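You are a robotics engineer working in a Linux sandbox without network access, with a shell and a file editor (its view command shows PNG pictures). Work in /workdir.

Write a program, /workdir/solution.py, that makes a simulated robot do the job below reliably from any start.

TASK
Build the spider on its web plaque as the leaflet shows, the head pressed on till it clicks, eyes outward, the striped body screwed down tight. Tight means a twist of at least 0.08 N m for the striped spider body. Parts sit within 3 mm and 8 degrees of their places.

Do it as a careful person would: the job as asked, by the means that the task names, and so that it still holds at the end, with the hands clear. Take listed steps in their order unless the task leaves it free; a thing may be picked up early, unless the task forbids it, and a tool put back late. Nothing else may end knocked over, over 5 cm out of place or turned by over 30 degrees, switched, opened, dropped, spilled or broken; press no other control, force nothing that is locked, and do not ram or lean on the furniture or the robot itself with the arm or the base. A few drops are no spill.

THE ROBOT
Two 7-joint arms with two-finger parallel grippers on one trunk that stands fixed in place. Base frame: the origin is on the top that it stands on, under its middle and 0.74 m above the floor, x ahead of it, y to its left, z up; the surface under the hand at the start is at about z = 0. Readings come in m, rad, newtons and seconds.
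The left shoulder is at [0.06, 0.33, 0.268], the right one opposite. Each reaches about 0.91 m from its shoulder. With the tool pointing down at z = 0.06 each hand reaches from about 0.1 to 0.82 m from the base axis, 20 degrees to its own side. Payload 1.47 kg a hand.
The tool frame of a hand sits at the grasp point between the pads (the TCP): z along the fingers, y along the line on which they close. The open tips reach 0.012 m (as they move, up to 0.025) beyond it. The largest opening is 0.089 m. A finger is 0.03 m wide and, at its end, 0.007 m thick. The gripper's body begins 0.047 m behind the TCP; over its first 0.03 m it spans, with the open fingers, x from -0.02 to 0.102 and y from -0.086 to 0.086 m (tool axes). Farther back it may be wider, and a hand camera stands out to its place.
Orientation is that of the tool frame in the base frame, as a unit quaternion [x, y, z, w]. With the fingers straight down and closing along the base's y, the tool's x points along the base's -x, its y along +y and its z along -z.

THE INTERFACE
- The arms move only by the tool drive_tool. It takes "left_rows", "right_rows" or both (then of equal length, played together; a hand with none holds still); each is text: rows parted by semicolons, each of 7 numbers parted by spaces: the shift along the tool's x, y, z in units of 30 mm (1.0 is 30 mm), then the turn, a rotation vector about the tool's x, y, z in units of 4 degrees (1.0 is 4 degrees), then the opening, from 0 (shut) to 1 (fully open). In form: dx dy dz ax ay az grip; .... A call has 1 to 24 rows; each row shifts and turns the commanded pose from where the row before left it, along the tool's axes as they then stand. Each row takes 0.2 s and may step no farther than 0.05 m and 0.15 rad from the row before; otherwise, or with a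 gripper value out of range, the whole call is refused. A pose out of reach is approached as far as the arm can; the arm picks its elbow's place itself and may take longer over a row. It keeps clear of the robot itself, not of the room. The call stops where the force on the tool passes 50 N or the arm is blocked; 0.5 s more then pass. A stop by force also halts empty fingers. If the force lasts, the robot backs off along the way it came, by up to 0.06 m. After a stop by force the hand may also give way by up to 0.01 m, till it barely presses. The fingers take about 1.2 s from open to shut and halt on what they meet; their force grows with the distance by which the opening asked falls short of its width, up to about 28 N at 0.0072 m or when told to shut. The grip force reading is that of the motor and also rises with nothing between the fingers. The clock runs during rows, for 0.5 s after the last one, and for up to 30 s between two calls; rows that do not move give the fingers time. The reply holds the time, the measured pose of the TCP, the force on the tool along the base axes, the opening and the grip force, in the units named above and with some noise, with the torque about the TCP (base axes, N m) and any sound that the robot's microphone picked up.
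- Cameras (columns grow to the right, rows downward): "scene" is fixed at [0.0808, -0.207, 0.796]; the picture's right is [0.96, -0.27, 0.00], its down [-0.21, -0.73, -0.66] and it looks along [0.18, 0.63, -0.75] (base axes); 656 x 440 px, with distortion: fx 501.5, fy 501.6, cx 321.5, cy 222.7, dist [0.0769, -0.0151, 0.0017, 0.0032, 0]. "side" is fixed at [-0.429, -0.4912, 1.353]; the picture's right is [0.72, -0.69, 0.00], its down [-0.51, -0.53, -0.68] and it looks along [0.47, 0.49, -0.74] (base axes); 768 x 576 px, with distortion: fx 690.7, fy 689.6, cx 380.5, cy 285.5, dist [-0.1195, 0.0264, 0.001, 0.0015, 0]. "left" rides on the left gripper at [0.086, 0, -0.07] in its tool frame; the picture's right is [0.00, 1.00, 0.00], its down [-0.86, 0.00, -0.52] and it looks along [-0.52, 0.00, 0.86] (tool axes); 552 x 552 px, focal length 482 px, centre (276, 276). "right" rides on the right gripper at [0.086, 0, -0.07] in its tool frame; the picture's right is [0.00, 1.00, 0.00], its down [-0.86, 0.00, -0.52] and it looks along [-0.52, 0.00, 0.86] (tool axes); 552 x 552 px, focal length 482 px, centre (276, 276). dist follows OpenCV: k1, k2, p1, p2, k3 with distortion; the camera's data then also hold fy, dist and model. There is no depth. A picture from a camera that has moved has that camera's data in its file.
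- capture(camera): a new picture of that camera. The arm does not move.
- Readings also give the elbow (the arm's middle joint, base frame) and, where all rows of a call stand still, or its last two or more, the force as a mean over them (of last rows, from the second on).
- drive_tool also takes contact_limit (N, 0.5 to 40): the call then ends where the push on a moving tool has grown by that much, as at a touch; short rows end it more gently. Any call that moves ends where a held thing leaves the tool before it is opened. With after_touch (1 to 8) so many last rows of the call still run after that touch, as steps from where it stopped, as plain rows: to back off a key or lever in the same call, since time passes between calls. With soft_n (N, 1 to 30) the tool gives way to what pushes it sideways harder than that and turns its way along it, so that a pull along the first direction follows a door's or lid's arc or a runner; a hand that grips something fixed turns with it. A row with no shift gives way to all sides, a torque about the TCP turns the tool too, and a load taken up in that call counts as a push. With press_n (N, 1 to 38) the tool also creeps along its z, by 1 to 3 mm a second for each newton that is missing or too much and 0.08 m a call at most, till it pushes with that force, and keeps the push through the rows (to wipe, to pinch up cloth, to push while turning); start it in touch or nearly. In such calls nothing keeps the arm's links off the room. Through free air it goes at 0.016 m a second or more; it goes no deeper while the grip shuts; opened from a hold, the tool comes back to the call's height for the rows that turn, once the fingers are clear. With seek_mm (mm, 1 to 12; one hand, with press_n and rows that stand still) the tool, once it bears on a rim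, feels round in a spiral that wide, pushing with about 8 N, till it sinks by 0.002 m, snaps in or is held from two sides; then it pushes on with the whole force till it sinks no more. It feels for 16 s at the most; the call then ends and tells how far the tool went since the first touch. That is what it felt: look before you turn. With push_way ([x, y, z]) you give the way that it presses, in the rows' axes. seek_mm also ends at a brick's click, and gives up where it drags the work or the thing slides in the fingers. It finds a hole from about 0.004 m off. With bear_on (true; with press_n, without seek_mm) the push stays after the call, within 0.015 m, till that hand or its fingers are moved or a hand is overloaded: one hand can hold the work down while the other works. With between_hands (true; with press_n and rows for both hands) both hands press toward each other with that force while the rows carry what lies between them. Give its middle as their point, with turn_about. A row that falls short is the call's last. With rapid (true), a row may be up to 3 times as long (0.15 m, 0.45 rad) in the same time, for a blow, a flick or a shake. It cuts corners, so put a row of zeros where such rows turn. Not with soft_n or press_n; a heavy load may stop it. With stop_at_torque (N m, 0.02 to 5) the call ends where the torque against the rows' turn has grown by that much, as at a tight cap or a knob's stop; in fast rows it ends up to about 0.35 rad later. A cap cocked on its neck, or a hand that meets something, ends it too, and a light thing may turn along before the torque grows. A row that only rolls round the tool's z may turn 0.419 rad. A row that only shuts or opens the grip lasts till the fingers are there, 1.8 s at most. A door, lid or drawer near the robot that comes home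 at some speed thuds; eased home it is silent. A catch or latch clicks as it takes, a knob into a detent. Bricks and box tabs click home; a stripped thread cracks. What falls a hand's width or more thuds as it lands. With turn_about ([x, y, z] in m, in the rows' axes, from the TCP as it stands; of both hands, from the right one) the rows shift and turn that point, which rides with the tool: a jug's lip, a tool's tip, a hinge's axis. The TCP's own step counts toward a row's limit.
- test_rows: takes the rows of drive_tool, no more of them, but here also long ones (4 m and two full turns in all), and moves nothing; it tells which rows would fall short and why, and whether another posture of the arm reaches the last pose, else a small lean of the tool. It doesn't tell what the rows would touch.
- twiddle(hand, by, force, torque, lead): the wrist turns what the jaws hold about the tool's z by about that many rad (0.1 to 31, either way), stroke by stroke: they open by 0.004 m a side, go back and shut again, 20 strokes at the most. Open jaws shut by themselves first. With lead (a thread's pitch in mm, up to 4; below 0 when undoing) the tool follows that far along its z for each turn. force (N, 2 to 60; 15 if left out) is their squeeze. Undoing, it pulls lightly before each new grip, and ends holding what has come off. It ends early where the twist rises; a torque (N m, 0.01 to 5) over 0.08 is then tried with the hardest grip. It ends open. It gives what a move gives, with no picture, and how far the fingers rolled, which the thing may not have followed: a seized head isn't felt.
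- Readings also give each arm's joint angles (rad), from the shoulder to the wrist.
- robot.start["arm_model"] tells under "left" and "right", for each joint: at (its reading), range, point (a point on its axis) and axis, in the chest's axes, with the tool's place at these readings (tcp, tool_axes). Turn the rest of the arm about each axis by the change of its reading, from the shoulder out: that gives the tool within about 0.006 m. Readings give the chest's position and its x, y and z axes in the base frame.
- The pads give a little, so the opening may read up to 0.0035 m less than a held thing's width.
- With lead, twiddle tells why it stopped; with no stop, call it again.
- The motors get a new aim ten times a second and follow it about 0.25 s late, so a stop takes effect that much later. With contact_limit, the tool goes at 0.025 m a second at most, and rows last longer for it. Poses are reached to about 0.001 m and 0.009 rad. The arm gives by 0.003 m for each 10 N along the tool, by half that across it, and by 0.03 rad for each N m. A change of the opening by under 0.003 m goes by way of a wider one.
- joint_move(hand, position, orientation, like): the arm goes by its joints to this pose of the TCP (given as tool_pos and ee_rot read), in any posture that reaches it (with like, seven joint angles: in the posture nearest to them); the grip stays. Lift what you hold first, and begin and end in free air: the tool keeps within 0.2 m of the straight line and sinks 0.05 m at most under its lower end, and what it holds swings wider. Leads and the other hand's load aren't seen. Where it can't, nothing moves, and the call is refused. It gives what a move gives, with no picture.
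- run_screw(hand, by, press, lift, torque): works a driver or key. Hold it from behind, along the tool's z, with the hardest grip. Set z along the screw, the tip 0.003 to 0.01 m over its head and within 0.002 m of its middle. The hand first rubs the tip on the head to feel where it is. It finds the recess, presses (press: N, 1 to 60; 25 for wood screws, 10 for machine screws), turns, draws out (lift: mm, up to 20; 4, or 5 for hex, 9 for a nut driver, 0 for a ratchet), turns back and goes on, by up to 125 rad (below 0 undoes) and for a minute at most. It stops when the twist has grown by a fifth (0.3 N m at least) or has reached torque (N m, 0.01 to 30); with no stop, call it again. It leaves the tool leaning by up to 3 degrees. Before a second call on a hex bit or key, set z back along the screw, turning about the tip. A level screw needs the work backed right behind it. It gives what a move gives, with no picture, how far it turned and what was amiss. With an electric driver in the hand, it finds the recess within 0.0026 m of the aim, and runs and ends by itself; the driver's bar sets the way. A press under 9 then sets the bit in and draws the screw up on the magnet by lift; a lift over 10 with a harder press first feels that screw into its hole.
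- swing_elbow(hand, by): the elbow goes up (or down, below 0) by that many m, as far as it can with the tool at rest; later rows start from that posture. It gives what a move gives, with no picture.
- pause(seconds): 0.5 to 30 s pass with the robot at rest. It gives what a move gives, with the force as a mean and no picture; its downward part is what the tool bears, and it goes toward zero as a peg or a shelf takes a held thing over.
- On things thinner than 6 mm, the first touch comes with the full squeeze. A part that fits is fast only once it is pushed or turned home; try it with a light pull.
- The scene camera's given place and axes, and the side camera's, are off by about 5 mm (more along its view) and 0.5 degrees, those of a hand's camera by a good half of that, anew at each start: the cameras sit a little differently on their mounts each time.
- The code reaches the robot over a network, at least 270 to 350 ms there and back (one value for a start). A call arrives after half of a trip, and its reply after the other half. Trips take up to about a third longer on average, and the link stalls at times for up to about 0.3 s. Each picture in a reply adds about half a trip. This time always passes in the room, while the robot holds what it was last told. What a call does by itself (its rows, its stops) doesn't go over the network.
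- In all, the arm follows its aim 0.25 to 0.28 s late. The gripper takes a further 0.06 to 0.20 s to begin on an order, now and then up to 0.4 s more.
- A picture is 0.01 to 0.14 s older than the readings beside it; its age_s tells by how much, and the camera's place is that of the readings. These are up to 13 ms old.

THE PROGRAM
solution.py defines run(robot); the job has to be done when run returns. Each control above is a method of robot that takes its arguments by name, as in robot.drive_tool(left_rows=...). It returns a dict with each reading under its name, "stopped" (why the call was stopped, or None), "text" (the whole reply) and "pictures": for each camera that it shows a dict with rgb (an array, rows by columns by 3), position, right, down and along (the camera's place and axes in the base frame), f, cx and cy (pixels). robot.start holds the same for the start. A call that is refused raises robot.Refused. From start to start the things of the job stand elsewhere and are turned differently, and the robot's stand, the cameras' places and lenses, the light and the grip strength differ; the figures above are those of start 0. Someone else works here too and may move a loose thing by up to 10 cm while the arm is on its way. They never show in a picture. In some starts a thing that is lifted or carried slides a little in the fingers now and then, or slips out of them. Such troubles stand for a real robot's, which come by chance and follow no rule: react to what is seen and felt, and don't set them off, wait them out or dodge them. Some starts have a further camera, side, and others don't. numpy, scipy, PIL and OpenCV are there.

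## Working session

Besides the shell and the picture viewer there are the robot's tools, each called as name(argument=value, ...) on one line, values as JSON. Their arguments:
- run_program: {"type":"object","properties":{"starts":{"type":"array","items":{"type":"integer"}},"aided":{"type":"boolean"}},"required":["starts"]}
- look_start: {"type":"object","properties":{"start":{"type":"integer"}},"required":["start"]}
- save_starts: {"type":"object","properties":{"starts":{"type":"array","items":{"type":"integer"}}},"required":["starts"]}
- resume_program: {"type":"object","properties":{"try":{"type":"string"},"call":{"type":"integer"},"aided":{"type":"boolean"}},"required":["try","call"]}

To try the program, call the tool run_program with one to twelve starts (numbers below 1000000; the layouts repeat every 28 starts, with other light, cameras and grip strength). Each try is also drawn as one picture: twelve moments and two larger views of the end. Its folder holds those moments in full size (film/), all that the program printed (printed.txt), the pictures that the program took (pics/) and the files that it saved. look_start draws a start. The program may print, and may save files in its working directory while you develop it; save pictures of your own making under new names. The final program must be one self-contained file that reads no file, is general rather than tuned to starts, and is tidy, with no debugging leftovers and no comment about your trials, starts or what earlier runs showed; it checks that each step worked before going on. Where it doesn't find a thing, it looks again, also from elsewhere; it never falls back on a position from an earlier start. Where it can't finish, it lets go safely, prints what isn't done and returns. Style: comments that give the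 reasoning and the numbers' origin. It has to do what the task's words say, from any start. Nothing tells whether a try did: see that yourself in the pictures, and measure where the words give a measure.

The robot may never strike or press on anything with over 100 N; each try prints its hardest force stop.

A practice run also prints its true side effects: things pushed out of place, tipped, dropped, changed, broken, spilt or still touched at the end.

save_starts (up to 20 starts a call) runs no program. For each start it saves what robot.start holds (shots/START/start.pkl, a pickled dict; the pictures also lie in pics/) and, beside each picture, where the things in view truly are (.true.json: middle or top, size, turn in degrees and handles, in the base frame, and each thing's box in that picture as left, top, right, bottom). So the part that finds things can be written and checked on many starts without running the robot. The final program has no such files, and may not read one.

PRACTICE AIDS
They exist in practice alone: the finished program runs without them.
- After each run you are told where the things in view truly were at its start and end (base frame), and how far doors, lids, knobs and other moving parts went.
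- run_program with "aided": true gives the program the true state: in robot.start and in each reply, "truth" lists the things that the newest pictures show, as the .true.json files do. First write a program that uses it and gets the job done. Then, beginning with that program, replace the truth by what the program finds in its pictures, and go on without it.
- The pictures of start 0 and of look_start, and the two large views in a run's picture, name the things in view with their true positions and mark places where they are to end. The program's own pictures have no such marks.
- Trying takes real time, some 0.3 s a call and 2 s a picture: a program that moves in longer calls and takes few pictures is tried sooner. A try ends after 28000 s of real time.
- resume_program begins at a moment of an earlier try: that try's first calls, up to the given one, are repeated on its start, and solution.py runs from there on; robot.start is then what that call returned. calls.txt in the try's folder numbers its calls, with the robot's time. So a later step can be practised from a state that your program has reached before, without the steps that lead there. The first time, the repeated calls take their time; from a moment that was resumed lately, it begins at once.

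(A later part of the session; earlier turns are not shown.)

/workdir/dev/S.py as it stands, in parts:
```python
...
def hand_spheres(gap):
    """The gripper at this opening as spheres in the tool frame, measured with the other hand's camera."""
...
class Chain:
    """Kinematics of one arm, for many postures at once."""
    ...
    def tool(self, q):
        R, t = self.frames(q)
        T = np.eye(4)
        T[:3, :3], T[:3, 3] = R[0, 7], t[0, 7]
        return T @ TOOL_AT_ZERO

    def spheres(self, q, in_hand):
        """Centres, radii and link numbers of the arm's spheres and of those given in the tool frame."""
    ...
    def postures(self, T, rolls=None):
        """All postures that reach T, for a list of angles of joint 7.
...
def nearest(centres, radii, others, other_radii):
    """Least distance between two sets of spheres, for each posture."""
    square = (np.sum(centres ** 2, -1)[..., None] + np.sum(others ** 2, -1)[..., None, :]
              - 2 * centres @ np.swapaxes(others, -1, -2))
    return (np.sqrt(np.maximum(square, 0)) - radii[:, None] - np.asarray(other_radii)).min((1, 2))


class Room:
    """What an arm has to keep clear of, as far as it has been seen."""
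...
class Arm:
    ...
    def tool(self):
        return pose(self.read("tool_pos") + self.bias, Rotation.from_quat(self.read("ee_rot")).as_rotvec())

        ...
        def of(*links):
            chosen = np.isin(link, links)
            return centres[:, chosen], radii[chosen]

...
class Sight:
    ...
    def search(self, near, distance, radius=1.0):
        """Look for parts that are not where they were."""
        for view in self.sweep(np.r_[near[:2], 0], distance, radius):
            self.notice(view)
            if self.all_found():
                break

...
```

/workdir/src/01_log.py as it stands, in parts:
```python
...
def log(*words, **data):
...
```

run_program(starts=[222,334,362,390,418,446,308,309,310,311,323,313])

```text
start 222: the program ran to its end; ended at 653 s after 285 calls; force stops 0; side effects: none; picture: runs/039_start222/film.png
truly, at the start (base frame, m): web plaque middle [0.283, 0.154, 0.02], turned -89.0 degrees; long spider leg middle [0.112, 0.124, 0.021], turned -176.0 degrees; long spider leg middle [0.424, 0.223, 0.021], turned 85.0 degrees; long spider leg middle [0.134, -0.021, 0.021], turned -93.0 degrees; long spider leg middle [0.399, 0.315, 0.021], turned 12.0 degrees; short spider leg middle [0.272, -0.089, 0.019], turned -14.0 degrees; short spider leg middle [0.137, -0.115, 0.019], turned 80.0 degrees; short spider leg middle [0.269, -0.028, 0.023], turned -179.0 degrees; short spider leg middle [0.143, 0.214, 0.019], turned -40.0 degrees; spider head middle [0.039, 0.175, 0.014], turned -170.0 degrees; striped spider body middle [0.397, -0.047, 0.021], turned -25.0 degrees; spider leaflet middle [0.556, 0.162, 0.133], turned -88.0 degrees; flat skeleton foot middle [0.36, -0.22, 0.006],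 turned -93.0 degrees; long leg holder middle [0.24, 0.334, 0.007], turned 90.0 degrees; short leg holder middle [0.24, -0.014, 0.007], turned -90.0 degrees; shin bone middle [0.28, -0.22, 0.006], turned -76.0 degrees
truly, at the end (base frame, m): web plaque middle [0.285, 0.152, 0.02], turned -89.0 degrees; long spider leg middle [0.331, 0.126, 0.029], turned -30.0 degrees; long spider leg middle [0.246, 0.116, 0.029], turned -137.0 degrees; long spider leg middle [0.331, 0.178, 0.029], turned 30.0 degrees; long spider leg middle [0.245, 0.187, 0.029], turned 138.0 degrees; short spider leg middle [0.275, 0.197, 0.027], turned 101.0 degrees; short spider leg middle [0.304, 0.194, 0.027], turned 66.0 degrees; short spider leg middle [0.304, 0.11, 0.027], turned -65.0 degrees; short spider leg middle [0.276, 0.106, 0.027], turned -102.0 degrees; spider head middle [0.237, 0.151, 0.022], turned -90.0 degrees; striped spider body middle [0.285, 0.152, 0.051], turned 96.0 degrees; short leg holder middle [0.24, -0.014, 0.007], turned -90.0 degrees; long leg holder middle [0.24, 0.334, 0.007], turned 90.0 degrees; spider leaflet middle [0.556, 0.162, 0.133], turned -88.0 degrees; flat skeleton hand middle [0.28, -0.275, 0.006], turned -96.0 degrees; coffin plaque middle [0.29, -0.41, 0.01], turned -90.0 degrees
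The spider is built.  Its body bore a twist of 0.33 N m.

start 334: the program ran to its end; ended at 677 s after 295 calls; force stops 0; side effects: none; picture: runs/039_start334/film.png
truly, at the start (base frame, m): web plaque middle [0.283, 0.154, 0.02], turned -89.0 degrees; long spider leg middle [0.112, 0.124, 0.021], turned -176.0 degrees; long spider leg middle [0.424, 0.223, 0.021], turned 85.0 degrees; long spider leg middle [0.134, -0.021, 0.021], turned -93.0 degrees; long spider leg middle [0.399, 0.315, 0.021], turned 12.0 degrees; short spider leg middle [0.272, -0.089, 0.019], turned -14.0 degrees; short spider leg middle [0.137, -0.115, 0.019], turned 80.0 degrees; short spider leg middle [0.269, -0.028, 0.023], turned -179.0 degrees; short spider leg middle [0.143, 0.214, 0.019], turned -40.0 degrees; spider head middle [0.039, 0.175, 0.014], turned -170.0 degrees; striped spider body middle [0.397, -0.047, 0.021], turned -25.0 degrees; spider leaflet middle [0.556, 0.162, 0.133], turned -88.0 degrees; long leg holder middle [0.24, 0.334, 0.007], turned 90.0 degrees; flat skeleton foot middle [0.36, -0.22, 0.006], turned -93.0 degrees; short leg holder middle [0.24, -0.014, 0.007], turned -90.0 degrees; upper arm bone middle [0.36, -0.275, 0.006], turned -97.0 degrees
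truly, at the end (base frame, m): web plaque middle [0.285, 0.154, 0.02], turned -89.0 degrees; long spider leg middle [0.331, 0.128, 0.029], turned -29.0 degrees; long spider leg middle [0.247, 0.118, 0.029], turned -137.0 degrees; long spider leg middle [0.331, 0.181, 0.029], turned 31.0 degrees; long spider leg middle [0.245, 0.189, 0.029], turned 140.0 degrees; short spider leg middle [0.274, 0.199, 0.027], turned 103.0 degrees; short spider leg middle [0.303, 0.196, 0.027], turned 67.0 degrees; short spider leg middle [0.305, 0.112, 0.027], turned -65.0 degrees; short spider leg middle [0.276, 0.108, 0.027], turned -101.0 degrees; spider head middle [0.237, 0.153, 0.022], turned -90.0 degrees; striped spider body middle [0.285, 0.154, 0.051], turned 66.0 degrees; long leg holder middle [0.24, 0.334, 0.007], turned 90.0 degrees; spider leaflet middle [0.556, 0.162, 0.133], turned -88.0 degrees; short leg holder middle [0.24, -0.014, 0.007], turned -90.0 degrees; flat skeleton hand middle [0.28, -0.275, 0.006], turned -96.0 degrees; coffin plaque middle [0.29, -0.41, 0.01], turned -90.0 degrees
The spider is built.  Its body bore a twist of 0.37 N m.

start 362: the program ran to its end; ended at 661 s after 297 calls; force stops 0; side effects: none; picture: runs/039_start362/film.png
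truly, at the start (base frame, m): web plaque middle [0.283, 0.154, 0.02], turned -89.0 degrees; long spider leg middle [0.112, 0.124, 0.021], turned -176.0 degrees; long spider leg middle [0.424, 0.223, 0.021], turned 85.0 degrees; long spider leg middle [0.134, -0.021, 0.021], turned -93.0 degrees; long spider leg middle [0.399, 0.315, 0.021], turned 12.0 degrees; short spider leg middle [0.272, -0.089, 0.019], turned -14.0 degrees; short spider leg middle [0.137, -0.115, 0.019], turned 80.0 degrees; short spider leg middle [0.269, -0.028, 0.023], turned -179.0 degrees; short spider leg middle [0.143, 0.214, 0.019], turned -40.0 degrees; spider head middle [0.039, 0.175, 0.014], turned -170.0 degrees; striped spider body middle [0.397, -0.047, 0.021], turned -25.0 degrees; spider leaflet middle [0.556, 0.162, 0.133], turned -88.0 degrees; long leg holder middle [0.24, 0.334, 0.007], turned 90.0 degrees; short leg holder middle [0.24, -0.014, 0.007], turned -90.0 degrees; flat skeleton foot middle [0.36, -0.22, 0.006], turned -93.0 degrees; shin bone middle [0.28, -0.22, 0.006], turned -76.0 degrees
truly, at the end (base frame, m): web plaque middle [0.286, 0.149, 0.02], turned -90.0 degrees; long spider leg middle [0.332, 0.123, 0.029], turned -29.0 degrees; long spider leg middle [0.247, 0.114, 0.029], turned -138.0 degrees; long spider leg middle [0.332, 0.176, 0.029], turned 30.0 degrees; long spider leg middle [0.246, 0.185, 0.029], turned 138.0 degrees; short spider leg middle [0.276, 0.195, 0.027], turned 102.0 degrees; short spider leg middle [0.305, 0.192, 0.027], turned 66.0 degrees; short spider leg middle [0.305, 0.107, 0.027], turned -66.0 degrees; short spider leg middle [0.276, 0.104, 0.027], turned -101.0 degrees; spider head middle [0.238, 0.149, 0.022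], turned -90.0 degrees; striped spider body middle [0.286, 0.149, 0.051], turned 96.0 degrees; long leg holder middle [0.24, 0.334, 0.007], turned 90.0 degrees; spider leaflet middle [0.556, 0.162, 0.133], turned -88.0 degrees; short leg holder middle [0.24, -0.014, 0.007], turned -90.0 degrees; flat skeleton hand middle [0.28, -0.275, 0.006], turned -96.0 degrees; coffin plaque middle [0.29, -0.41, 0.01], turned -90.0 degrees
The spider is built.  Its body bore a twist of 0.64 N m.

start 390: the program ran to its end; ended at 680 s after 294 calls; force stops 0; side effects: none; picture: runs/039_start390/film.png
truly, at the start (base frame, m): web plaque middle [0.283, 0.154, 0.02], turned -89.0 degrees; long spider leg middle [0.112, 0.124, 0.021], turned -176.0 degrees; long spider leg middle [0.424, 0.223, 0.021], turned 85.0 degrees; long spider leg middle [0.134, -0.021, 0.021], turned -93.0 degrees; long spider leg middle [0.399, 0.315, 0.021], turned 12.0 degrees; short spider leg middle [0.272, -0.089, 0.019], turned -14.0 degrees; short spider leg middle [0.137, -0.115, 0.019], turned 80.0 degrees; short spider leg middle [0.269, -0.028, 0.023], turned -179.0 degrees; short spider leg middle [0.143, 0.214, 0.019], turned -40.0 degrees; spider head middle [0.039, 0.175, 0.014], turned -170.0 degrees; striped spider body middle [0.397, -0.047, 0.021], turned -25.0 degrees; spider leaflet middle [0.556, 0.162, 0.133], turned -88.0 degrees; long leg holder middle [0.24, 0.334, 0.007], turned 90.0 degrees; short leg holder middle [0.24, -0.014, 0.007], turned -90.0 degrees; flat skeleton foot middle [0.36, -0.22, 0.006], turned -93.0 degrees; shin bone middle [0.28, -0.22, 0.006], turned -76.0 degrees
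truly, at the end (base frame, m): web plaque middle [0.286, 0.152, 0.02], turned -90.0 degrees; long spider leg middle [0.332, 0.126, 0.029], turned -30.0 degrees; long spider leg middle [0.247, 0.116, 0.029], turned -137.0 degrees; long spider leg middle [0.332, 0.179, 0.029], turned 31.0 degrees; long spider leg middle [0.247, 0.188, 0.029], turned 137.0 degrees; short spider leg middle [0.276, 0.197, 0.027], turned 103.0 degrees; short spider leg middle [0.305, 0.194, 0.027], turned 66.0 degrees; short spider leg middle [0.305, 0.11, 0.027], turned -66.0 degrees; short spider leg middle [0.276, 0.106, 0.027], turned -101.0 degrees; spider head middle [0.238, 0.152, 0.022], turned -90.0 degrees; striped spider body middle [0.286, 0.152, 0.051], turned 66.0 degrees; short leg holder middle [0.24, -0.014, 0.007], turned -90.0 degrees; long leg holder middle [0.24, 0.334, 0.007], turned 90.0 degrees; spider leaflet middle [0.556, 0.162, 0.133], turned -88.0 degrees; flat skeleton hand middle [0.28, -0.275, 0.006], turned -96.0 degrees; coffin plaque middle [0.29, -0.41, 0.01], turned -90.0 degrees
The spider is built.  Its body bore a twist of 0.42 N m.

start 418: the program ran to its end; ended at 1010 s after 448 calls; force stops 0; side effects: none; picture: runs/039_start418/film.png
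truly, at the start (base frame, m): web plaque middle [0.283, 0.154, 0.02], turned -89.0 degrees; long spider leg middle [0.112, 0.124, 0.021], turned -176.0 degrees; long spider leg middle [0.424, 0.223, 0.021], turned 85.0 degrees; long spider leg middle [0.134, -0.021, 0.021], turned -93.0 degrees; long spider leg middle [0.399, 0.315, 0.021], turned 12.0 degrees; short spider leg middle [0.272, -0.089, 0.019], turned -14.0 degrees; short spider leg middle [0.137, -0.115, 0.019], turned 80.0 degrees; short spider leg middle [0.269, -0.028, 0.023], turned -179.0 degrees; short spider leg middle [0.143, 0.214, 0.019], turned -40.0 degrees; spider head middle [0.039, 0.175, 0.014], turned -170.0 degrees; striped spider body middle [0.397, -0.047, 0.021], turned -25.0 degrees; spider leaflet middle [0.556, 0.162, 0.133], turned -88.0 degrees; long leg holder middle [0.24, 0.334, 0.007], turned 90.0 degrees; flat skeleton foot middle [0.36, -0.22, 0.006], turned -93.0 degrees; upper arm bone middle [0.36, -0.275, 0.006], turned -97.0 degrees; short leg holder middle [0.24, -0.014, 0.007], turned -90.0 degrees
truly, at the end (base frame, m): web plaque middle [0.287, 0.152, 0.02], turned -89.0 degrees; long spider leg middle [0.334, 0.126, 0.029], turned -30.0 degrees; long spider leg middle [0.249, 0.116, 0.029], turned -137.0 degrees; long spider leg middle [0.333, 0.179, 0.029], turned 30.0 degrees; long spider leg middle [0.248, 0.187, 0.029], turned 139.0 degrees; short spider leg middle [0.277, 0.197, 0.027], turned 103.0 degrees; short spider leg middle [0.306, 0.194, 0.027], turned 66.0 degrees; short spider leg middle [0.307, 0.11, 0.027], turned -66.0 degrees; short spider leg middle [0.278, 0.106, 0.027], turned -101.0 degrees; spider head middle [0.239, 0.151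, 0.022], turned -89.0 degrees; striped spider body middle [0.287, 0.152, 0.051], turned -54.0 degrees; short leg holder middle [0.24, -0.014, 0.007], turned -90.0 degrees; long leg holder middle [0.24, 0.334, 0.007], turned 90.0 degrees; spider leaflet middle [0.556, 0.162, 0.133], turned -88.0 degrees; flat skeleton hand middle [0.28, -0.275, 0.006], turned -96.0 degrees; coffin plaque middle [0.29, -0.41, 0.01], turned -90.0 degrees
The long leg slipped out of the fingers; looking for it.
Trying again, as the arm met something on its way.
Trying again, as it cannot be brought to its place when held so.
The long leg slipped out of the fingers; looking for it.
The long leg slipped out of the fingers; looking for it.
The spider is built.  Its body bore a twist of 0.34 N m.

start 446: the program ran to its end; ended at 670 s after 295 calls; force stops 0; side effects: none; picture: runs/039_start446/film.png
truly, at the start (base frame, m): web plaque middle [0.283, 0.154, 0.02], turned -89.0 degrees; long spider leg middle [0.112, 0.124, 0.021], turned -176.0 degrees; long spider leg middle [0.424, 0.223, 0.021], turned 85.0 degrees; long spider leg middle [0.134, -0.021, 0.021], turned -93.0 degrees; long spider leg middle [0.399, 0.315, 0.021], turned 12.0 degrees; short spider leg middle [0.272, -0.089, 0.019], turned -14.0 degrees; short spider leg middle [0.137, -0.115, 0.019], turned 80.0 degrees; short spider leg middle [0.269, -0.028, 0.023], turned -179.0 degrees; short spider leg middle [0.143, 0.214, 0.019], turned -40.0 degrees; spider head middle [0.039, 0.175, 0.014], turned -170.0 degrees; striped spider body middle [0.397, -0.047, 0.021], turned -25.0 degrees; spider leaflet middle [0.556, 0.162, 0.133], turned -88.0 degrees; long leg holder middle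 [0.24, 0.334, 0.007], turned 90.0 degrees; short leg holder middle [0.24, -0.014, 0.007], turned -90.0 degrees; flat skeleton foot middle [0.36, -0.22, 0.006], turned -93.0 degrees; shin bone middle [0.28, -0.22, 0.006], turned -76.0 degrees
truly, at the end (base frame, m): web plaque middle [0.288, 0.15, 0.02], turned -90.0 degrees; long spider leg middle [0.334, 0.124, 0.029], turned -30.0 degrees; long spider leg middle [0.249, 0.114, 0.029], turned -137.0 degrees; long spider leg middle [0.334, 0.177, 0.029], turned 30.0 degrees; long spider leg middle [0.249, 0.185, 0.029], turned 138.0 degrees; short spider leg middle [0.278, 0.195, 0.027], turned 102.0 degrees; short spider leg middle [0.307, 0.193, 0.027], turned 66.0 degrees; short spider leg middle [0.307, 0.108, 0.027], turned -66.0 degrees; short spider leg middle [0.279, 0.105, 0.027], turned -102.0 degrees; spider head middle [0.24, 0.15, 0.022], turned -89.0 degrees; striped spider body middle [0.288, 0.15, 0.051], turned -55.0 degrees; short leg holder middle [0.24, -0.014, 0.007], turned -90.0 degrees; long leg holder middle [0.24, 0.334, 0.007], turned 90.0 degrees; spider leaflet middle [0.556, 0.162, 0.133], turned -88.0 degrees; flat skeleton hand middle [0.28, -0.275, 0.006], turned -96.0 degrees; coffin plaque middle [0.29, -0.41, 0.01], turned -90.0 degrees
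The spider is built.  Its body bore a twist of 0.29 N m.

start 308: the program ran to its end; ended at 684 s after 301 calls; force stops 0; side effects: none; picture: runs/039_start308/film.png
truly, at the start (base frame, m): web plaque middle [0.353, 0.33, 0.02], turned -86.0 degrees; long spider leg middle [0.482, 0.324, 0.021], turned -105.0 degrees; long spider leg middle [0.386, 0.577, 0.021], turned 167.0 degrees; long spider leg middle [0.131, 0.432, 0.021], turned 14.0 degrees; long spider leg middle [0.295, 0.582, 0.021], turned -111.0 degrees; short spider leg middle [0.356, 0.052, 0.019], turned 77.0 degrees; short spider leg middle [0.216, 0.235, 0.019], turned 92.0 degrees; short spider leg middle [0.174, 0.352, 0.019], turned -37.0 degrees; short spider leg middle [0.363, 0.158, 0.023], turned 113.0 degrees; spider head middle [0.458, 0.562, 0.014], turned -79.0 degrees; striped spider body middle [0.459, 0.098, 0.021], turned 93.0 degrees; flat skeleton foot middle [0.41, -0.07, 0.006], turned -93.0 degrees; upper arm bone middle [0.41, -0.125, 0.006], turned -97.0 degrees; shin bone middle [0.33, -0.07, 0.006], turned -76.0 degrees; flat skeleton hand middle [0.33, -0.125, 0.006], turned -96.0 degrees; short leg holder middle [0.32, 0.165, 0.007], turned -90.0 degrees
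truly, at the end (base frame, m): web plaque middle [0.35, 0.333, 0.02], turned -86.0 degrees; long spider leg middle [0.313, 0.296, 0.029], turned -134.0 degrees; long spider leg middle [0.309, 0.366, 0.029], turned 142.0 degrees; long spider leg middle [0.398, 0.31, 0.029], turned -26.0 degrees; long spider leg middle [0.394, 0.363, 0.029], turned 33.0 degrees; short spider leg middle [0.366, 0.377, 0.027], turned 69.0 degrees; short spider leg middle [0.344, 0.288, 0.027], turned -97.0 degrees; short spider leg middle [0.337, 0.377, 0.027], turned 105.0 degrees; short spider leg middle [0.372, 0.293, 0.027], turned -62.0 degrees; spider head middle [0.302, 0.33, 0.022], turned -86.0 degrees; striped spider body middle [0.35, 0.333, 0.051], turned 97.0 degrees; short leg holder middle [0.32, 0.165, 0.007], turned -90.0 degrees; long leg holder middle [0.29, 0.484, 0.007], turned 90.0 degrees; spider leaflet middle [0.621, 0.343, 0.133], turned -90.0 degrees; coffin plaque middle [0.34, -0.26, 0.01], turned -90.0 degrees; skeleton leaflet middle [0.609, -0.31, 0.133], turned -90.0 degrees
Trying again, as it does not go home.
The spider is built.  Its body bore a twist of 0.50 N m.

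start 309: the program ran to its end; ended at 795 s after 338 calls; force stops 0; side effects: none; picture: runs/039_start309/film.png
truly, at the start (base frame, m): web plaque middle [0.396, 0.267, 0.02], turned -92.0 degrees; long spider leg middle [0.131, 0.203, 0.021], turned -123.0 degrees; long spider leg middle [0.221, 0.254, 0.021], turned 21.0 degrees; long spider leg middle [0.195, 0.525, 0.021], turned -23.0 degrees; long spider leg middle [0.315, 0.501, 0.023], turned 165.0 degrees; short spider leg middle [0.156, 0.017, 0.019], turned -48.0 degrees; short spider leg middle [0.195, 0.189, 0.019], turned 67.0 degrees; short spider leg middle [0.367, -0.033, 0.019], turned -63.0 degrees; short spider leg middle [0.257, 0.354, 0.019], turned -177.0 degrees; spider head middle [0.158, 0.384, 0.014], turned 40.0 degrees; striped spider body middle [0.413, 0.072, 0.021], turned 84.0 degrees; flat skeleton foot middle [0.41, -0.12, 0.006], turned -93.0 degrees; short leg holder middle [0.29, 0.086, 0.007], turned -90.0 degrees; shin bone middle [0.33, -0.12, 0.006], turned -76.0 degrees; long leg holder middle [0.373, 0.453, 0.007], turned 57.0 degrees; spider leaflet middle [0.615, 0.29, 0.133], turned -88.0 degrees
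truly, at the end (base frame, m): web plaque middle [0.4, 0.267, 0.02], turned -91.0 degrees; long spider leg middle [0.445, 0.239, 0.029], turned -32.0 degrees; long spider leg middle [0.361, 0.232, 0.029], turned -139.0 degrees; long spider leg middle [0.447, 0.292, 0.029], turned 29.0 degrees; long spider leg middle [0.362, 0.303, 0.029], turned 136.0 degrees; short spider leg middle [0.421, 0.309, 0.027], turned 64.0 degrees; short spider leg middle [0.418, 0.224, 0.027], turned -67.0 degrees; short spider leg middle [0.392, 0.312, 0.027], turned 100.0 degrees; short spider leg middle [0.39, 0.222, 0.027], turned -103.0 degrees; spider head middle [0.352, 0.268, 0.022], turned -91.0 degrees; striped spider body middle [0.4, 0.267, 0.051], turned 169.0 degrees; spider leaflet middle [0.615, 0.29, 0.133], turned -88.0 degrees; long leg holder middle [0.373, 0.453, 0.007], turned 57.0 degrees; short leg holder middle [0.29, 0.086, 0.007], turned -90.0 degrees; coffin plaque middle [0.34, -0.31, 0.01], turned -90.0 degrees; flat skeleton hand middle [0.33, -0.175, 0.006], turned -96.0 degrees
Trying again, as it is not where it was.
The spider is built.  Its body bore a twist of 0.24 N m.

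start 310: the program ran to its end; ended at 724 s after 335 calls; force stops 0; side effects: none; picture: runs/039_start310/film.png
truly, at the start (base frame, m): web plaque middle [0.323, 0.295, 0.02], turned -87.0 degrees; long spider leg middle [0.324, 0.504, 0.023], turned 99.0 degrees; long spider leg middle [0.283, 0.59, 0.021], turned -9.0 degrees; long spider leg middle [0.123, 0.512, 0.021], turned -92.0 degrees; long spider leg middle [0.435, 0.542, 0.021], turned 132.0 degrees; short spider leg middle [0.254, 0.007, 0.019], turned -15.0 degrees; short spider leg middle [0.177, 0.263, 0.019], turned 153.0 degrees; short spider leg middle [0.433, 0.14, 0.019], turned -159.0 degrees; short spider leg middle [0.457, 0.388, 0.019], turned 60.0 degrees; spider head middle [0.157, 0.422, 0.014], turned -51.0 degrees; striped spider body middle [0.443, 0.032, 0.021], turned -83.0 degrees; flat skeleton foot middle [0.41, -0.07, 0.006], turned -93.0 degrees; shin bone middle [0.33, -0.07, 0.006], turned -76.0 degrees; short leg holder middle [0.29, 0.136, 0.007], turned -90.0 degrees; upper arm bone middle [0.41, -0.125, 0.006], turned -97.0 degrees; flat skeleton hand middle [0.33, -0.125, 0.006], turned -96.0 degrees
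truly, at the end (base frame, m): web plaque middle [0.326, 0.292, 0.02], turned -87.0 degrees; long spider leg middle [0.288, 0.255, 0.029], turned -136.0 degrees; long spider leg middle [0.371, 0.321, 0.029], turned 33.0 degrees; long spider leg middle [0.373, 0.268, 0.029], turned -27.0 degrees; long spider leg middle [0.285, 0.326, 0.029], turned 141.0 degrees; short spider leg middle [0.343, 0.336, 0.027], turned 69.0 degrees; short spider leg middle [0.319, 0.247, 0.027], turned -99.0 degrees; short spider leg middle [0.347, 0.25, 0.027], turned -63.0 degrees; short spider leg middle [0.315, 0.337, 0.027], turned 103.0 degrees; spider head middle [0.278, 0.29, 0.022], turned -88.0 degrees; striped spider body middle [0.326, 0.292, 0.051], turned 8.0 degrees; short leg holder middle [0.29, 0.136, 0.007], turned -90.0 degrees; long leg holder middle [0.312, 0.459, 0.007], turned 90.0 degrees; spider leaflet middle [0.604, 0.376, 0.133], turned -94.0 degrees; coffin plaque middle [0.34, -0.26, 0.01], turned -90.0 degrees; shin bone middle [0.33, -0.07, 0.006], turned -76.0 degrees
Trying again, as it is not where it was.
The spider is built.  Its body bore a twist of 0.32 N m.

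start 311: the program ran to its end; ended at 642 s after 282 calls; force stops 0; side effects: none; picture: runs/039_start311/film.png
truly, at the start (base frame, m): web plaque middle [0.368, 0.304, 0.02], turned -1.0 degrees; long spider leg middle [0.133, 0.48, 0.021], turned -51.0 degrees; long spider leg middle [0.359, 0.565, 0.021], turned 175.0 degrees; long spider leg middle [0.246, 0.304, 0.021], turned 103.0 degrees; long spider leg middle [0.414, 0.482, 0.021], turned 70.0 degrees; short spider leg middle [0.089, 0.234, 0.019], turned 54.0 degrees; short spider leg middle [0.154, 0.288, 0.019], turned 131.0 degrees; short spider leg middle [0.192, 0.376, 0.019], turned 169.0 degrees; short spider leg middle [0.462, 0.094, 0.019], turned -30.0 degrees; spider head middle [0.455, 0.561, 0.014], turned -4.0 degrees; striped spider body middle [0.415, 0.164, 0.021], turned 3.0 degrees; flat skeleton foot middle [0.41, -0.07, 0.006], turned -93.0 degrees; long leg holder middle [0.29, 0.484, 0.007], turned 90.0 degrees; upper arm bone middle [0.41, -0.125, 0.006], turned -97.0 degrees; shin bone middle [0.33, -0.07, 0.006], turned -76.0 degrees; spider leaflet middle [0.613, 0.323, 0.133], turned -89.0 degrees
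truly, at the end (base frame, m): web plaque middle [0.368, 0.303, 0.02], turned 0.0 degrees; long spider leg middle [0.342, 0.349, 0.029], turned 120.0 degrees; long spider leg middle [0.333, 0.263, 0.029], turned -132.0 degrees; long spider leg middle [0.404, 0.264, 0.029], turned -47.0 degrees; long spider leg middle [0.395, 0.349, 0.029], turned 60.0 degrees; short spider leg middle [0.325, 0.321, 0.027], turned 156.0 degrees; short spider leg middle [0.322, 0.293, 0.027], turned -167.0 degrees; short spider leg middle [0.41, 0.321, 0.027], turned 24.0 degrees; short spider leg middle [0.414, 0.293, 0.027], turned -12.0 degrees; spider head middle [0.368, 0.255, 0.022], turned 1.0 degrees; striped spider body middle [0.368, 0.303, 0.051], turned 3.0 degrees; spider leaflet middle [0.613, 0.323, 0.133], turned -89.0 degrees; short leg holder middle [0.29, 0.136, 0.007], turned -90.0 degrees; long leg holder middle [0.29, 0.484, 0.007], turned 90.0 degrees; coffin plaque middle [0.34, -0.26, 0.01], turned -90.0 degrees; flat skeleton foot middle [0.41, -0.07, 0.006], turned -93.0 degrees
The spider is built.  Its body bore a twist of 0.24 N m.

start 323: the program ran to its end; ended at 741 s after 341 calls; force stops 0; side effects: none; picture: runs/039_start323/film.png
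truly, at the start (base frame, m): web plaque middle [0.274, 0.263, 0.02], turned -94.0 degrees; long spider leg middle [0.08, 0.157, 0.021], turned -159.0 degrees; long spider leg middle [0.33, 0.491, 0.023], turned 98.0 degrees; long spider leg middle [0.07, 0.418, 0.021], turned -18.0 degrees; long spider leg middle [0.422, 0.492, 0.021], turned 88.0 degrees; short spider leg middle [0.247, -0.012, 0.019], turned 12.0 degrees; short spider leg middle [0.496, 0.037, 0.019], turned -26.0 degrees; short spider leg middle [0.331, -0.032, 0.019], turned -127.0 degrees; short spider leg middle [0.076, 0.221, 0.019], turned -38.0 degrees; spider head middle [0.414, 0.308, 0.014], turned -26.0 degrees; striped spider body middle [0.401, 0.111, 0.021], turned -131.0 degrees; long leg holder middle [0.255, 0.486, 0.007], turned 88.0 degrees; spider leaflet middle [0.565, 0.319, 0.133], turned -91.0 degrees; short leg holder middle [0.24, 0.086, 0.007], turned -90.0 degrees; flat skeleton foot middle [0.36, -0.12, 0.006], turned -93.0 degrees; shin bone middle [0.28, -0.12, 0.006], turned -76.0 degrees
truly, at the end (base frame, m): web plaque middle [0.279, 0.263, 0.02], turned -93.0 degrees; long spider leg middle [0.323, 0.234, 0.029], turned -34.0 degrees; long spider leg middle [0.238, 0.23, 0.029], turned -141.0 degrees; long spider leg middle [0.327, 0.287, 0.029], turned 27.0 degrees; long spider leg middle [0.242, 0.301, 0.029], turned 135.0 degrees; short spider leg middle [0.295, 0.22, 0.027], turned -70.0 degrees; short spider leg middle [0.301, 0.305, 0.027], turned 62.0 degrees; short spider leg middle [0.272, 0.309, 0.027], turned 99.0 degrees; short spider leg middle [0.267, 0.218, 0.027], turned -105.0 degrees; spider head middle [0.231, 0.266, 0.022], turned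 -94.0 degrees; striped spider body middle [0.279, 0.263, 0.051], turned -135.0 degrees; short leg holder middle [0.24, 0.086, 0.007], turned -90.0 degrees; long leg holder middle [0.255, 0.486, 0.007], turned 88.0 degrees; spider leaflet middle [0.565, 0.319, 0.133], turned -91.0 degrees; coffin plaque middle [0.29, -0.31, 0.01], turned -90.0 degrees; skeleton leaflet middle [0.559, -0.36, 0.133], turned -90.0 degrees
The spider is built.  Its body bore a twist of 0.40 N m.

start 313: the program ran to its end; ended at 756 s after 336 calls; force stops 0; side effects: none; picture: runs/039_start313/film.png
truly, at the start (base frame, m): web plaque middle [0.213, 0.188, 0.02], turned 3.0 degrees; long spider leg middle [0.275, 0.329, 0.023], turned -122.0 degrees; long spider leg middle [0.346, 0.469, 0.021], turned -173.0 degrees; long spider leg middle [0.173, 0.469, 0.021], turned 132.0 degrees; long spider leg middle [0.469, 0.403, 0.021], turned -23.0 degrees; short spider leg middle [0.271, -0.11, 0.019], turned 92.0 degrees; short spider leg middle [0.391, -0.092, 0.019], turned -52.0 degrees; short spider leg middle [0.19, -0.022, 0.019], turned 174.0 degrees; short spider leg middle [0.386, 0.152, 0.019], turned 10.0 degrees; spider head middle [0.363, 0.231, 0.014], turned -168.0 degrees; striped spider body middle [0.408, -0.001, 0.021], turned -9.0 degrees; long leg holder middle [0.221, 0.363, 0.007], turned 95.0 degrees; short leg holder middle [0.29, 0.036, 0.007], turned -90.0 degrees; spider leaflet middle [0.625, 0.251, 0.133], turned -90.0 degrees; flat skeleton foot middle [0.41, -0.17, 0.006], turned -93.0 degrees; shin bone middle [0.33, -0.17, 0.006], turned -76.0 degrees
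truly, at the end (base frame, m): web plaque middle [0.215, 0.187, 0.02], turned 3.0 degrees; long spider leg middle [0.253, 0.15, 0.029], turned -45.0 degrees; long spider leg middle [0.187, 0.231, 0.029], turned 123.0 degrees; long spider leg middle [0.182, 0.146, 0.029], turned -129.0 degrees; long spider leg middle [0.24, 0.234, 0.029], turned 63.0 degrees; short spider leg middle [0.171, 0.175, 0.027], turned -166.0 degrees; short spider leg middle [0.172, 0.204, 0.027], turned 159.0 degrees; short spider leg middle [0.261, 0.179, 0.027], turned -9.0 degrees; short spider leg middle [0.257, 0.208, 0.027], turned 27.0 degrees; spider head middle [0.217, 0.139, 0.022], turned 3.0 degrees; striped spider body middle [0.215, 0.187, 0.051], turned -95.0 degrees; long leg holder middle [0.221, 0.363, 0.007], turned 95.0 degrees; short leg holder middle [0.29, 0.036, 0.007], turned -90.0 degrees; coffin plaque middle [0.34, -0.36, 0.01], turned -90.0 degrees; flat skeleton hand middle [0.33, -0.225, 0.006], turned -96.0 degrees; thigh bone middle [0.245, -0.225, 0.006], turned -103.0 degrees
Trying again, as it cannot be brought to its place when held so.
Trying again, as there is no room to turn the hand.
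The spider is built.  Its body bore a twist of 0.45 N m.
```

```bash
cd /workdir; grep -B8 -A6 -E "blocked" runs/039_start418/log.txt | cut -c1-420; for r in runs/039_*; do echo "== $r" $(grep -E "SETBACK|SLIPPED|refused|no route|other posture|blocked|pressed home" $r/log.txt | sed 's/  */ /g; s/\[.*//' | cut -c1-50 | head -12 | tr '\n' ';'); done
```

```text
  794 [61] fetch long [369.8 308.3   0.1  -0.2   0.   11.6] slant 0.183 grasp [ 23.1   0.   53.3   0.  180.    0. ] q [ 0.223 -0.25  -0.183  2.697 -0.063  0.689 -2.845] change [ 1.   0.5  0.   0.  -1.1 -0.2] 0.956
  800 shut 0.013 [-0.3  0.2  0.5 -0.3 -0.1 -0.3] [-0.3 -0.5 -0.4]
  810 SLIPPED long [0.423 0.3   0.172]
  814    stride  room start/plan/way/end/realway 49 43 43 42 42 dq 0.01 [-0.01 -0.44  0.11  2.71 -0.    0.64 -0.85] [ 0.01 -0.7   0.04  2.76  0.15  0.92 -0.56] [ 0.02 -0.7   0.04  2.76  0.14  0.91 -0.55]
  820 [62] notice [('long', 0.89, 415, 306, 7), ('head', 0.31, 281, 181, 13)]
  824    stride  room start/plan/way/end/realway 42 44 38 44 38 dq 0.01 [ 0.02 -0.7   0.04  2.76  0.14  0.91 -0.55] [ 0.12 -0.14  0.    2.53 -0.11  0.82 -0.84] [ 0.12 -0.14  0.01  2.53 -0.11  0.82 -0.85]
  829 [63] notice [('long', 0.86, 415, 306, 7)]
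  837    stride  room start/plan/way/end/realway 44 99 44 100 44 dq 0.06 [ 0.12 -0.14  0.01  2.53 -0.11  0.82 -0.85] [ 1.37 -0.12 -0.16  2.49 -0.31  0.57 -1.01] [ 1.32 -0.12 -0.1   2.49 -0.3   0.57 -1.02]
  840   reply 469.9 stopped (left hand): the arm was blocked (forearm on something outside); the commanded pose is now the measured one the left forearm leant on something, up to 56 N|hardest press of base, trunk or arm so far: 43 N|stops so far: 1|stopped (left hand): the arm was blocked (forearm on something outside); the commanded pose is now the measured one [ 0.368 -0.025  0.268] [ 0.1  0.4 -0.4] 0.03 [ 1.38 -0.
  840    stride  room start/plan/way/end/realway 100 96 96 2 2 dq 1.88 [ 1.32 -0.12 -0.1   2.49 -0.3   0.57 -1.02] [ 1.46  0.26 -1.42  2.76 -0.53 -1.35 -2.05] [ 1.38 -0.4  -0.45  2.52 -1.04  0.53 -0.89]
  841   reply 471.2 None the left forearm leant on something, up to 14 N|hardest press of base, trunk or arm so far: 43 N|stops so far: 1 [ 0.328 -0.047  0.232] [ 0.1  0.3 -0.7] 0.03 [ 1.31 -0.3  -0.29  2.51 -0.78  0.54 -0.94]
  841 SETBACK the arm met something on its way
  844   reply 474.7 None hardest press of base, trunk or arm so far: 43 N|stops so far: 1 [ 0.143 -0.026  0.146] [-0.3  0.2 -0.6] 0.03 [ 1.3  -0.18 -0.    2.48  0.09  0.92  0.72]
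  844    stride  room start/plan/way/end/realway 39 91 39 91 39 dq 0.01 [ 1.31 -0.3  -0.29  2.51 -0.78  0.54 -0.94] [ 1.29 -0.18  0.01  2.47  0.09  0.92  0.72] [ 1.3  -0.18 -0.    2.48  0.09  0.92  0.72]
  848 [64] notice [('long', 0.94, 134, -22, 35), ('long', 0.35, 61, 20, 7)]
== runs/039_start222 208 other posture ; 793 other posture ;
== runs/039_start308 648 SETBACK it does not go home;
== runs/039_start309 282 SETBACK it is not where it was;
== runs/039_start310 917 SETBACK it is not where it was;
== runs/039_start311
== runs/039_start313 610 SETBACK it cannot be brought to its place whe; 750 no route ; 1157 SETBACK there is no room to turn the hand;
== runs/039_start323
== runs/039_start334 884 other posture ;
== runs/039_start362 193 other posture ; 798 other posture ;
== runs/039_start390 241 other posture ; 836 other posture ;
== runs/039_start418 718 refused ; 724 other posture ; 810 SLIPPED long ; 840 reply 469.9 stopped (left hand): the arm was ; 841 SETBACK the arm met something on its way; 878 SETBACK it cannot be brought to its place whe; 880 SLIPPED long ; 935 SLIPPED long ; 1070 other posture ;
== runs/039_start446 802 other posture ;
```

```bash
cd /workdir; python3 - <<'E'
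import glob,re,numpy as np
R=[]
for f in sorted(glob.glob('runs/039_*/log.txt')):
    for l in open(f):
        if ' stride ' in l:
            m=re.search(r'realway (\S+) (\S+) (\S+) (\S+) (\S+) dq (\S+) (.*)',l)
            v=list(map(float,m.groups()[:6]));R.append((f.split('/')[1],'held' in l,v,m.group(7)))
V=np.array([r[2] for r in R]);print(len(R),'dq pct',np.percentile(V[:,5],[50,80,90,95,99,100]))
print('way<40:',(V[:,2]<40).sum(),'way<33',(V[:,2]<33).sum())
for r in R:
    if r[2][4]<28 or (r[2][1]-r[2][3]>12 and r[2][3]<60): print(r[0][4:],r[1],r[2],r[3])
E
```

```text
799 dq pct [0.02   0.05   0.08   0.11   0.1906 1.88  ]
way<40: 167 way<33 80
start222 True [23.0, 153.0, 23.0, 156.0, 23.0, 0.02] [ 0.83 -0.6   0.58  2.82  0.3   1.12  1.19] [-0.49 -0.68  1.05  2.54  0.67  1.09  2.74] [-0.51 -0.7   1.07  2.53  0.68  1.11  2.73]
start222 False [26.0, 133.0, 26.0, 133.0, 26.0, 0.02] [ 0.49 -0.46  0.2   2.85  0.14  0.75 -1.2 ] [ 0.5   0.29  0.36  2.09 -0.16  0.77 -2.71] [ 0.52  0.29  0.34  2.09 -0.15  0.77 -2.71]
start313 False [24.0, 103.0, 24.0, 105.0, 24.0, 0.01] [-0.97  0.68  1.97  2.63  2.64 -0.77 -0.84] [-0.72  0.51  2.01  2.12  2.63 -0.31 -0.45] [-0.71  0.51  2.    2.11  2.64 -0.32 -0.46]
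start334 True [24.0, 153.0, 24.0, 155.0, 24.0, 0.02] [ 0.78 -0.63  0.64  2.83  0.35  1.13  1.15] [-0.48 -0.69  1.05  2.55  0.67  1.09  2.74] [-0.49 -0.71  1.06  2.55  0.69  1.1   2.72]
start334 True [68.0, 28.0, 28.0, 24.0, 24.0, 0.1] [ 0.78 -0.02 -0.29  2.3   0.26  1.3  -1.2 ] [ 0.63 -0.14 -0.41  2.41  0.32  1.26 -2.52] [ 0.73 -0.14 -0.5   2.41  0.31  1.26 -2.51]
start334 True [24.0, 47.0, 24.0, 47.0, 24.0, 0.09] [ 0.73 -0.14 -0.5   2.41  0.31  1.26 -2.51] [ 0.64 -0.03 -0.41  2.46  0.38  1.13 -2.61] [ 0.73 -0.03 -0.5   2.46  0.38  1.13 -2.61]
start334 False [45.0, 46.0, 26.0, 43.0, 25.0, 0.02] [ 0.66 -0.03 -0.46  2.24  0.45  1.82 -2.16] [ 0.15 -0.57  0.33  2.6   0.42  1.28 -2.36] [ 0.17 -0.56  0.31  2.6   0.41  1.28 -2.36]
start334 False [21.0, 33.0, 21.0, 32.0, 21.0, 0.02] [ 0.49 -0.48  0.19  2.87  0.13  0.74 -1.2 ] [ 0.38 -0.51  0.31  2.83  0.2   0.82 -1.03] [ 0.4  -0.5   0.3   2.83  0.19  0.81 -1.02]
start362 False [59.0, 42.0, 29.0, 34.0, 26.0, 0.05] [ 0.82 -0.13 -0.14  2.5  -1.75 -0.36 -0.63] [ 0.32 -0.72  0.58  2.95  0.49  0.88 -2.68] [ 0.36 -0.7   0.53  2.96  0.44  0.86 -2.65]
start362 True [23.0, 153.0, 23.0, 156.0, 23.0, 0.02] [ 0.78 -0.64  0.65  2.83  0.35  1.13  1.14] [-0.48 -0.68  1.05  2.54  0.66  1.09  2.74] [-0.51 -0.7   1.07  2.53  0.69  1.11  2.72]
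start362 False [37.0, 27.0, 27.0, 27.0, 27.0, 0.0] [ 0.37 -0.51  0.35  2.83  0.21  0.81 -1.03] [ 0.44 -0.5   0.26  2.83  0.17  0.8  -0.49] [ 0.44 -0.49  0.26  2.83  0.17  0.8  -0.49]
start362 False [16.0, 37.0, 16.0, 36.0, 16.0, 0.02] [ 0.6  -0.44  0.09  2.83  0.04  0.76 -1.29] [ 0.37 -0.51  0.35  2.83  0.21  0.81 -1.03] [ 0.38 -0.5   0.33  2.83  0.19  0.81 -1.01]
start390 False [26.0, 126.0, 26.0, 126.0, 26.0, 0.0] [-0.67 -0.66  0.26  2.26  0.16  1.53  2.68] [-0.3  -0.75  0.64  2.24  0.27  1.67  2.28] [-0.3  -0.75  0.64  2.24  0.27  1.67  2.28]
start390 True [23.0, 55.0, 23.0, 56.0, 23.0, 0.02] [ 0.9  -0.59  0.51  2.83  0.26  1.1   1.24] [ 1.06 -0.4   0.38  2.65  0.13  1.05  0.41] [ 1.05 -0.4   0.4   2.65  0.13  1.05  0.41]
start390 False [38.0, 39.0, 28.0, 37.0, 27.0, 0.01] [ 0.96 -0.22 -0.31  2.63 -0.11  0.74 -2.92] [ 0.11 -0.31  0.01  2.61 -0.13  0.86 -1.36] [ 0.13 -0.31 -0.    2.61 -0.13  0.86 -1.36]
start390 False [30.0, 31.0, 30.0, 26.0, 26.0, 0.05] [ 0.45 -0.5   0.25  2.83  0.15  0.8  -0.99] [ 0.43 -0.5   0.26  2.83  0.17  0.8  -1.53] [ 0.48 -0.49  0.21  2.83  0.14  0.8  -1.51]
start390 False [25.0, 30.0, 25.0, 29.0, 25.0, 0.01] [ 0.52 -0.47  0.17  2.85  0.1   0.75 -1.16] [ 0.45 -0.5   0.25  2.83  0.15  0.8  -0.99] [ 0.45 -0.5   0.24  2.83  0.15  0.8  -0.99]
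start418 False [100.0, 40.0, 28.0, 37.0, 26.0, 0.03] [ 1.8   0.21 -1.42  2.44 -1.82 -0.82 -0.77] [ 0.41 -0.46  0.3   2.91  0.28  0.56 -1.97] [ 0.44 -0.46  0.26  2.91  0.25  0.55 -1.95]
start418 True [27.0, 38.0, 27.0, 38.0, 27.0, 0.0] [ 0.91 -0.57  0.5   2.82  0.25  1.09  1.24] [ 0.56 -0.43  0.28  2.6   0.13  1.07 -0.08] [ 0.56 -0.44  0.28  2.6   0.13  1.08 -0.08]
start418 True [38.0, 27.0, 27.0, 27.0, 26.0, 0.01] [ 0.36 -0.25 -0.02  2.58 -0.12  0.75 -2.19] [ 1.05 -0.24 -0.41  2.65 -0.15  0.72 -2.9 ] [ 1.05 -0.25 -0.41  2.65 -0.15  0.72 -2.89]
start418 True [27.0, 38.0, 26.0, 38.0, 26.0, 0.01] [ 1.05 -0.25 -0.41  2.65 -0.15  0.72 -2.89] [ 0.36 -0.25 -0.02  2.58 -0.12  0.75 -2.19] [ 0.36 -0.25 -0.02  2.58 -0.13  0.75 -2.18]
start418 False [100.0, 96.0, 96.0, 2.0, 2.0, 1.88] [ 1.32 -0.12 -0.1   2.49 -0.3   0.57 -1.02] [ 1.46  0.26 -1.42  2.76 -0.53 -1.35 -2.05] [ 1.38 -0.4  -0.45  2.52 -1.04  0.53 -0.89]
start418 True [153.0, 28.0, 28.0, 25.0, 25.0, 0.02] [ 0.74  0.4   0.3   1.86 -0.15  0.9   0.53] [ 0.33 -0.73  0.4   2.98  0.34  0.89 -0.32] [ 0.34 -0.73  0.38  2.98  0.33  0.88 -0.31]
start418 True [122.0, 27.0, 27.0, 25.0, 25.0, 0.03] [1.1  0.03 0.08 1.87 0.01 1.24 2.66] [ 0.5  -0.34 -0.01  2.76 -0.01  0.73 -2.12] [ 0.52 -0.34 -0.04  2.76 -0.02  0.73 -2.11]
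start418 False [25.0, 142.0, 25.0, 142.0, 25.0, 0.01] [ 0.53 -0.34 -0.05  2.76 -0.02  0.73 -2.12] [1.12 0.2  0.06 2.13 0.   0.8  2.66] [ 1.12  0.2   0.06  2.13 -0.    0.8   2.66]
start446 True [22.0, 153.0, 22.0, 156.0, 22.0, 0.02] [ 0.83 -0.61  0.57  2.82  0.3   1.12  1.18] [-0.49 -0.68  1.05  2.53  0.66  1.09  2.74] [-0.51 -0.7   1.07  2.53  0.69  1.1   2.72]
start446 True [141.0, 29.0, 29.0, 27.0, 27.0, 0.01] [ 0.8   0.28  0.05  2.08 -0.02  0.78 -0.19] [ 0.44 -0.48  0.25  2.83  0.16  0.78 -1.01] [ 0.45 -0.48  0.24  2.83  0.15  0.78 -1.  ]
start446 False [25.0, 141.0, 25.0, 141.0, 25.0, 0.01] [ 0.46 -0.48  0.22  2.83  0.15  0.8  -1.01] [ 0.8   0.28  0.05  2.08 -0.02  0.78 -0.19] [ 0.8   0.28  0.04  2.08 -0.02  0.78 -0.19]
```

```bash
cd /workdir; cat > dev/t32.py <<'E'
from S import *
import re,glob
ch=Chain('left');room=Room()
n=0
for f in sorted(glob.glob('/workdir/runs/0[23]*/log.txt')):
    r=f.split('/')[-2]
    if r<'026': continue
    prev=''
    for l in open(f):
        if 'other posture' in l and 'refused' not in prev:
            a,b=[np.array(x.split(),float) for x in re.findall(r'\[([^\]]*)\]',l)[:2]]
            n+=1
            if np.abs(a-b).max()>0.3 or np.abs(a-b)[[1,3,5]].max()>0.08:
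                c,rad,link=ch.spheres(b,hand_spheres(0.03));of=lambda *k:(c[:,np.isin(link,k)],rad[np.isin(link,k)])
                print(r[:12],a.round(2),b,'self %.0f %.0f'%(nearest(*of(7),*of(3,4,5))[0]*1e3,nearest(*of(6,7),*of(0,1,2))[0]*1e3))
        prev=l
print(n)
b=np.array([1.46,0.26,-1.42,2.76,-0.53,-1.35,-2.05]);a=np.array([1.32,-0.12,-0.1,2.49,-0.3,0.57,-1.02])
print(ch.tool(a).round(2),ch.tool(b).round(2),sep='\n')
way=np.linspace(a,b,13);c,rad,link=ch.spheres(way,hand_spheres(0.03));of=lambda *k:(c[:,np.isin(link,k)],rad[np.isin(link,k)])
print((nearest(*of(7),*of(3,4,5))*1e3).round(),(nearest(*of(6,7),*of(0,1,2))*1e3).round())
at=np.array([ch.tool(q)[:3,3] for q in way]);print(at.round(3),np.linalg.norm(at-np.linspace(at[0],at[-1],13),axis=1).max())
P=ch.postures(ch.tool(b));d=np.array([1.38,-0.4,-0.45,2.52,-1.04,0.53,-0.89])-a
cos=((P-a)@d)/np.linalg.norm(P-a,axis=1)/np.linalg.norm(d);i=np.argsort(-cos)[:3];print(P[i].round(2),cos[i],np.linalg.norm(P[i]-b,axis=1))
E
python3 dev/t32.py
```

```text
029_start71 [ 1.56 -0.9  -0.41  1.72  1.82 -0.98 -3.04] [-0.2  -0.78  0.05  2.15  1.13  0.53 -1.62] self 52 278
029_start71 [-2.64 -1.18 -1.03  2.94 -2.76  0.92  2.57] [-1.25  0.11 -2.22  2.99  0.25 -1.33  0.68] self 38 95
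029_start71 [-2.31 -1.2  -0.98  3.04 -0.58  1.16  0.43] [-2.89 -0.86 -0.21  3.06  0.21  1.04 -0.18] self 52 71
029_start71 [-0.5  -0.1  -2.75  1.25 -1.89 -1.11  0.94] [-1.88 -0.66 -0.72  1.96  0.48  0.43 -1.87] self 52 311
029_start71 [-0.61 -0.18 -2.49  1.72 -0.17 -1.26  0.24] [-0.84 -0.23 -2.19  1.73 -0.19 -1.24  0.16] self 45 287
029_start71 [-1.38 -0.82  0.42  2.16  1.65  1.38  0.68] [-1.07 -0.74  0.3   2.16  1.51  1.16  0.67] self 52 261
036_start208 [-0.18 -0.    0.51  2.34  2.67 -0.92  1.52] [ 0.14 -0.    0.19  2.34  2.67 -0.92  1.53] self 52 165
039_start334 [ 0.65 -0.04 -0.49  2.58  0.48  1.64 -2.25] [ 0.32 -0.04 -0.17  2.58  0.48  1.65 -2.26] self 52 93
039_start418 [0.45 0.02 0.33 1.17 0.39 1.44 0.84] [0.76 0.01 0.01 1.17 0.4  1.44 0.83] self 52 381
33
[[-0.78 -0.59  0.21  0.23]
 [-0.62  0.77 -0.15 -0.07]
 [-0.07 -0.25 -0.96  0.15]
 [ 0.    0.    0.    1.  ]]
[[-0.38  0.38  0.84  0.51]
 [-0.52  0.66 -0.53  0.16]
 [-0.77 -0.64 -0.05  0.32]
 [ 0.    0.    0.    1.  ]]
[52. 52. 52. 52. 52. 52. 52. 52. 52. 52. 50. 47. 36.] [237. 231. 224. 218. 212. 205. 199. 193. 187. 181. 175. 162. 148.]
[[ 0.228 -0.074  0.149]
 [ 0.265 -0.08   0.145]
 [ 0.302 -0.08   0.144]
 [ 0.339 -0.073  0.146]
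 [ 0.375 -0.062  0.152]
 [ 0.408 -0.045  0.16 ]
 [ 0.439 -0.023  0.173]
 [ 0.465  0.003  0.189]
 [ 0.486  0.032  0.209]
 [ 0.502  0.063  0.232]
 [ 0.511  0.096  0.259]
 [ 0.513  0.129  0.288]
 [ 0.507  0.162  0.319]] 0.11506016238878602
[[ 1.5  -1.21 -1.29  2.62 -2.99  0.44 -0.56]
 [ 1.49 -1.18 -1.28  2.62 -3.    0.44 -0.52]
 [ 1.51 -1.23 -1.3   2.62 -2.97  0.44 -0.6 ]] [0.999 0.999 0.999] [3.694 3.712 3.678]
```

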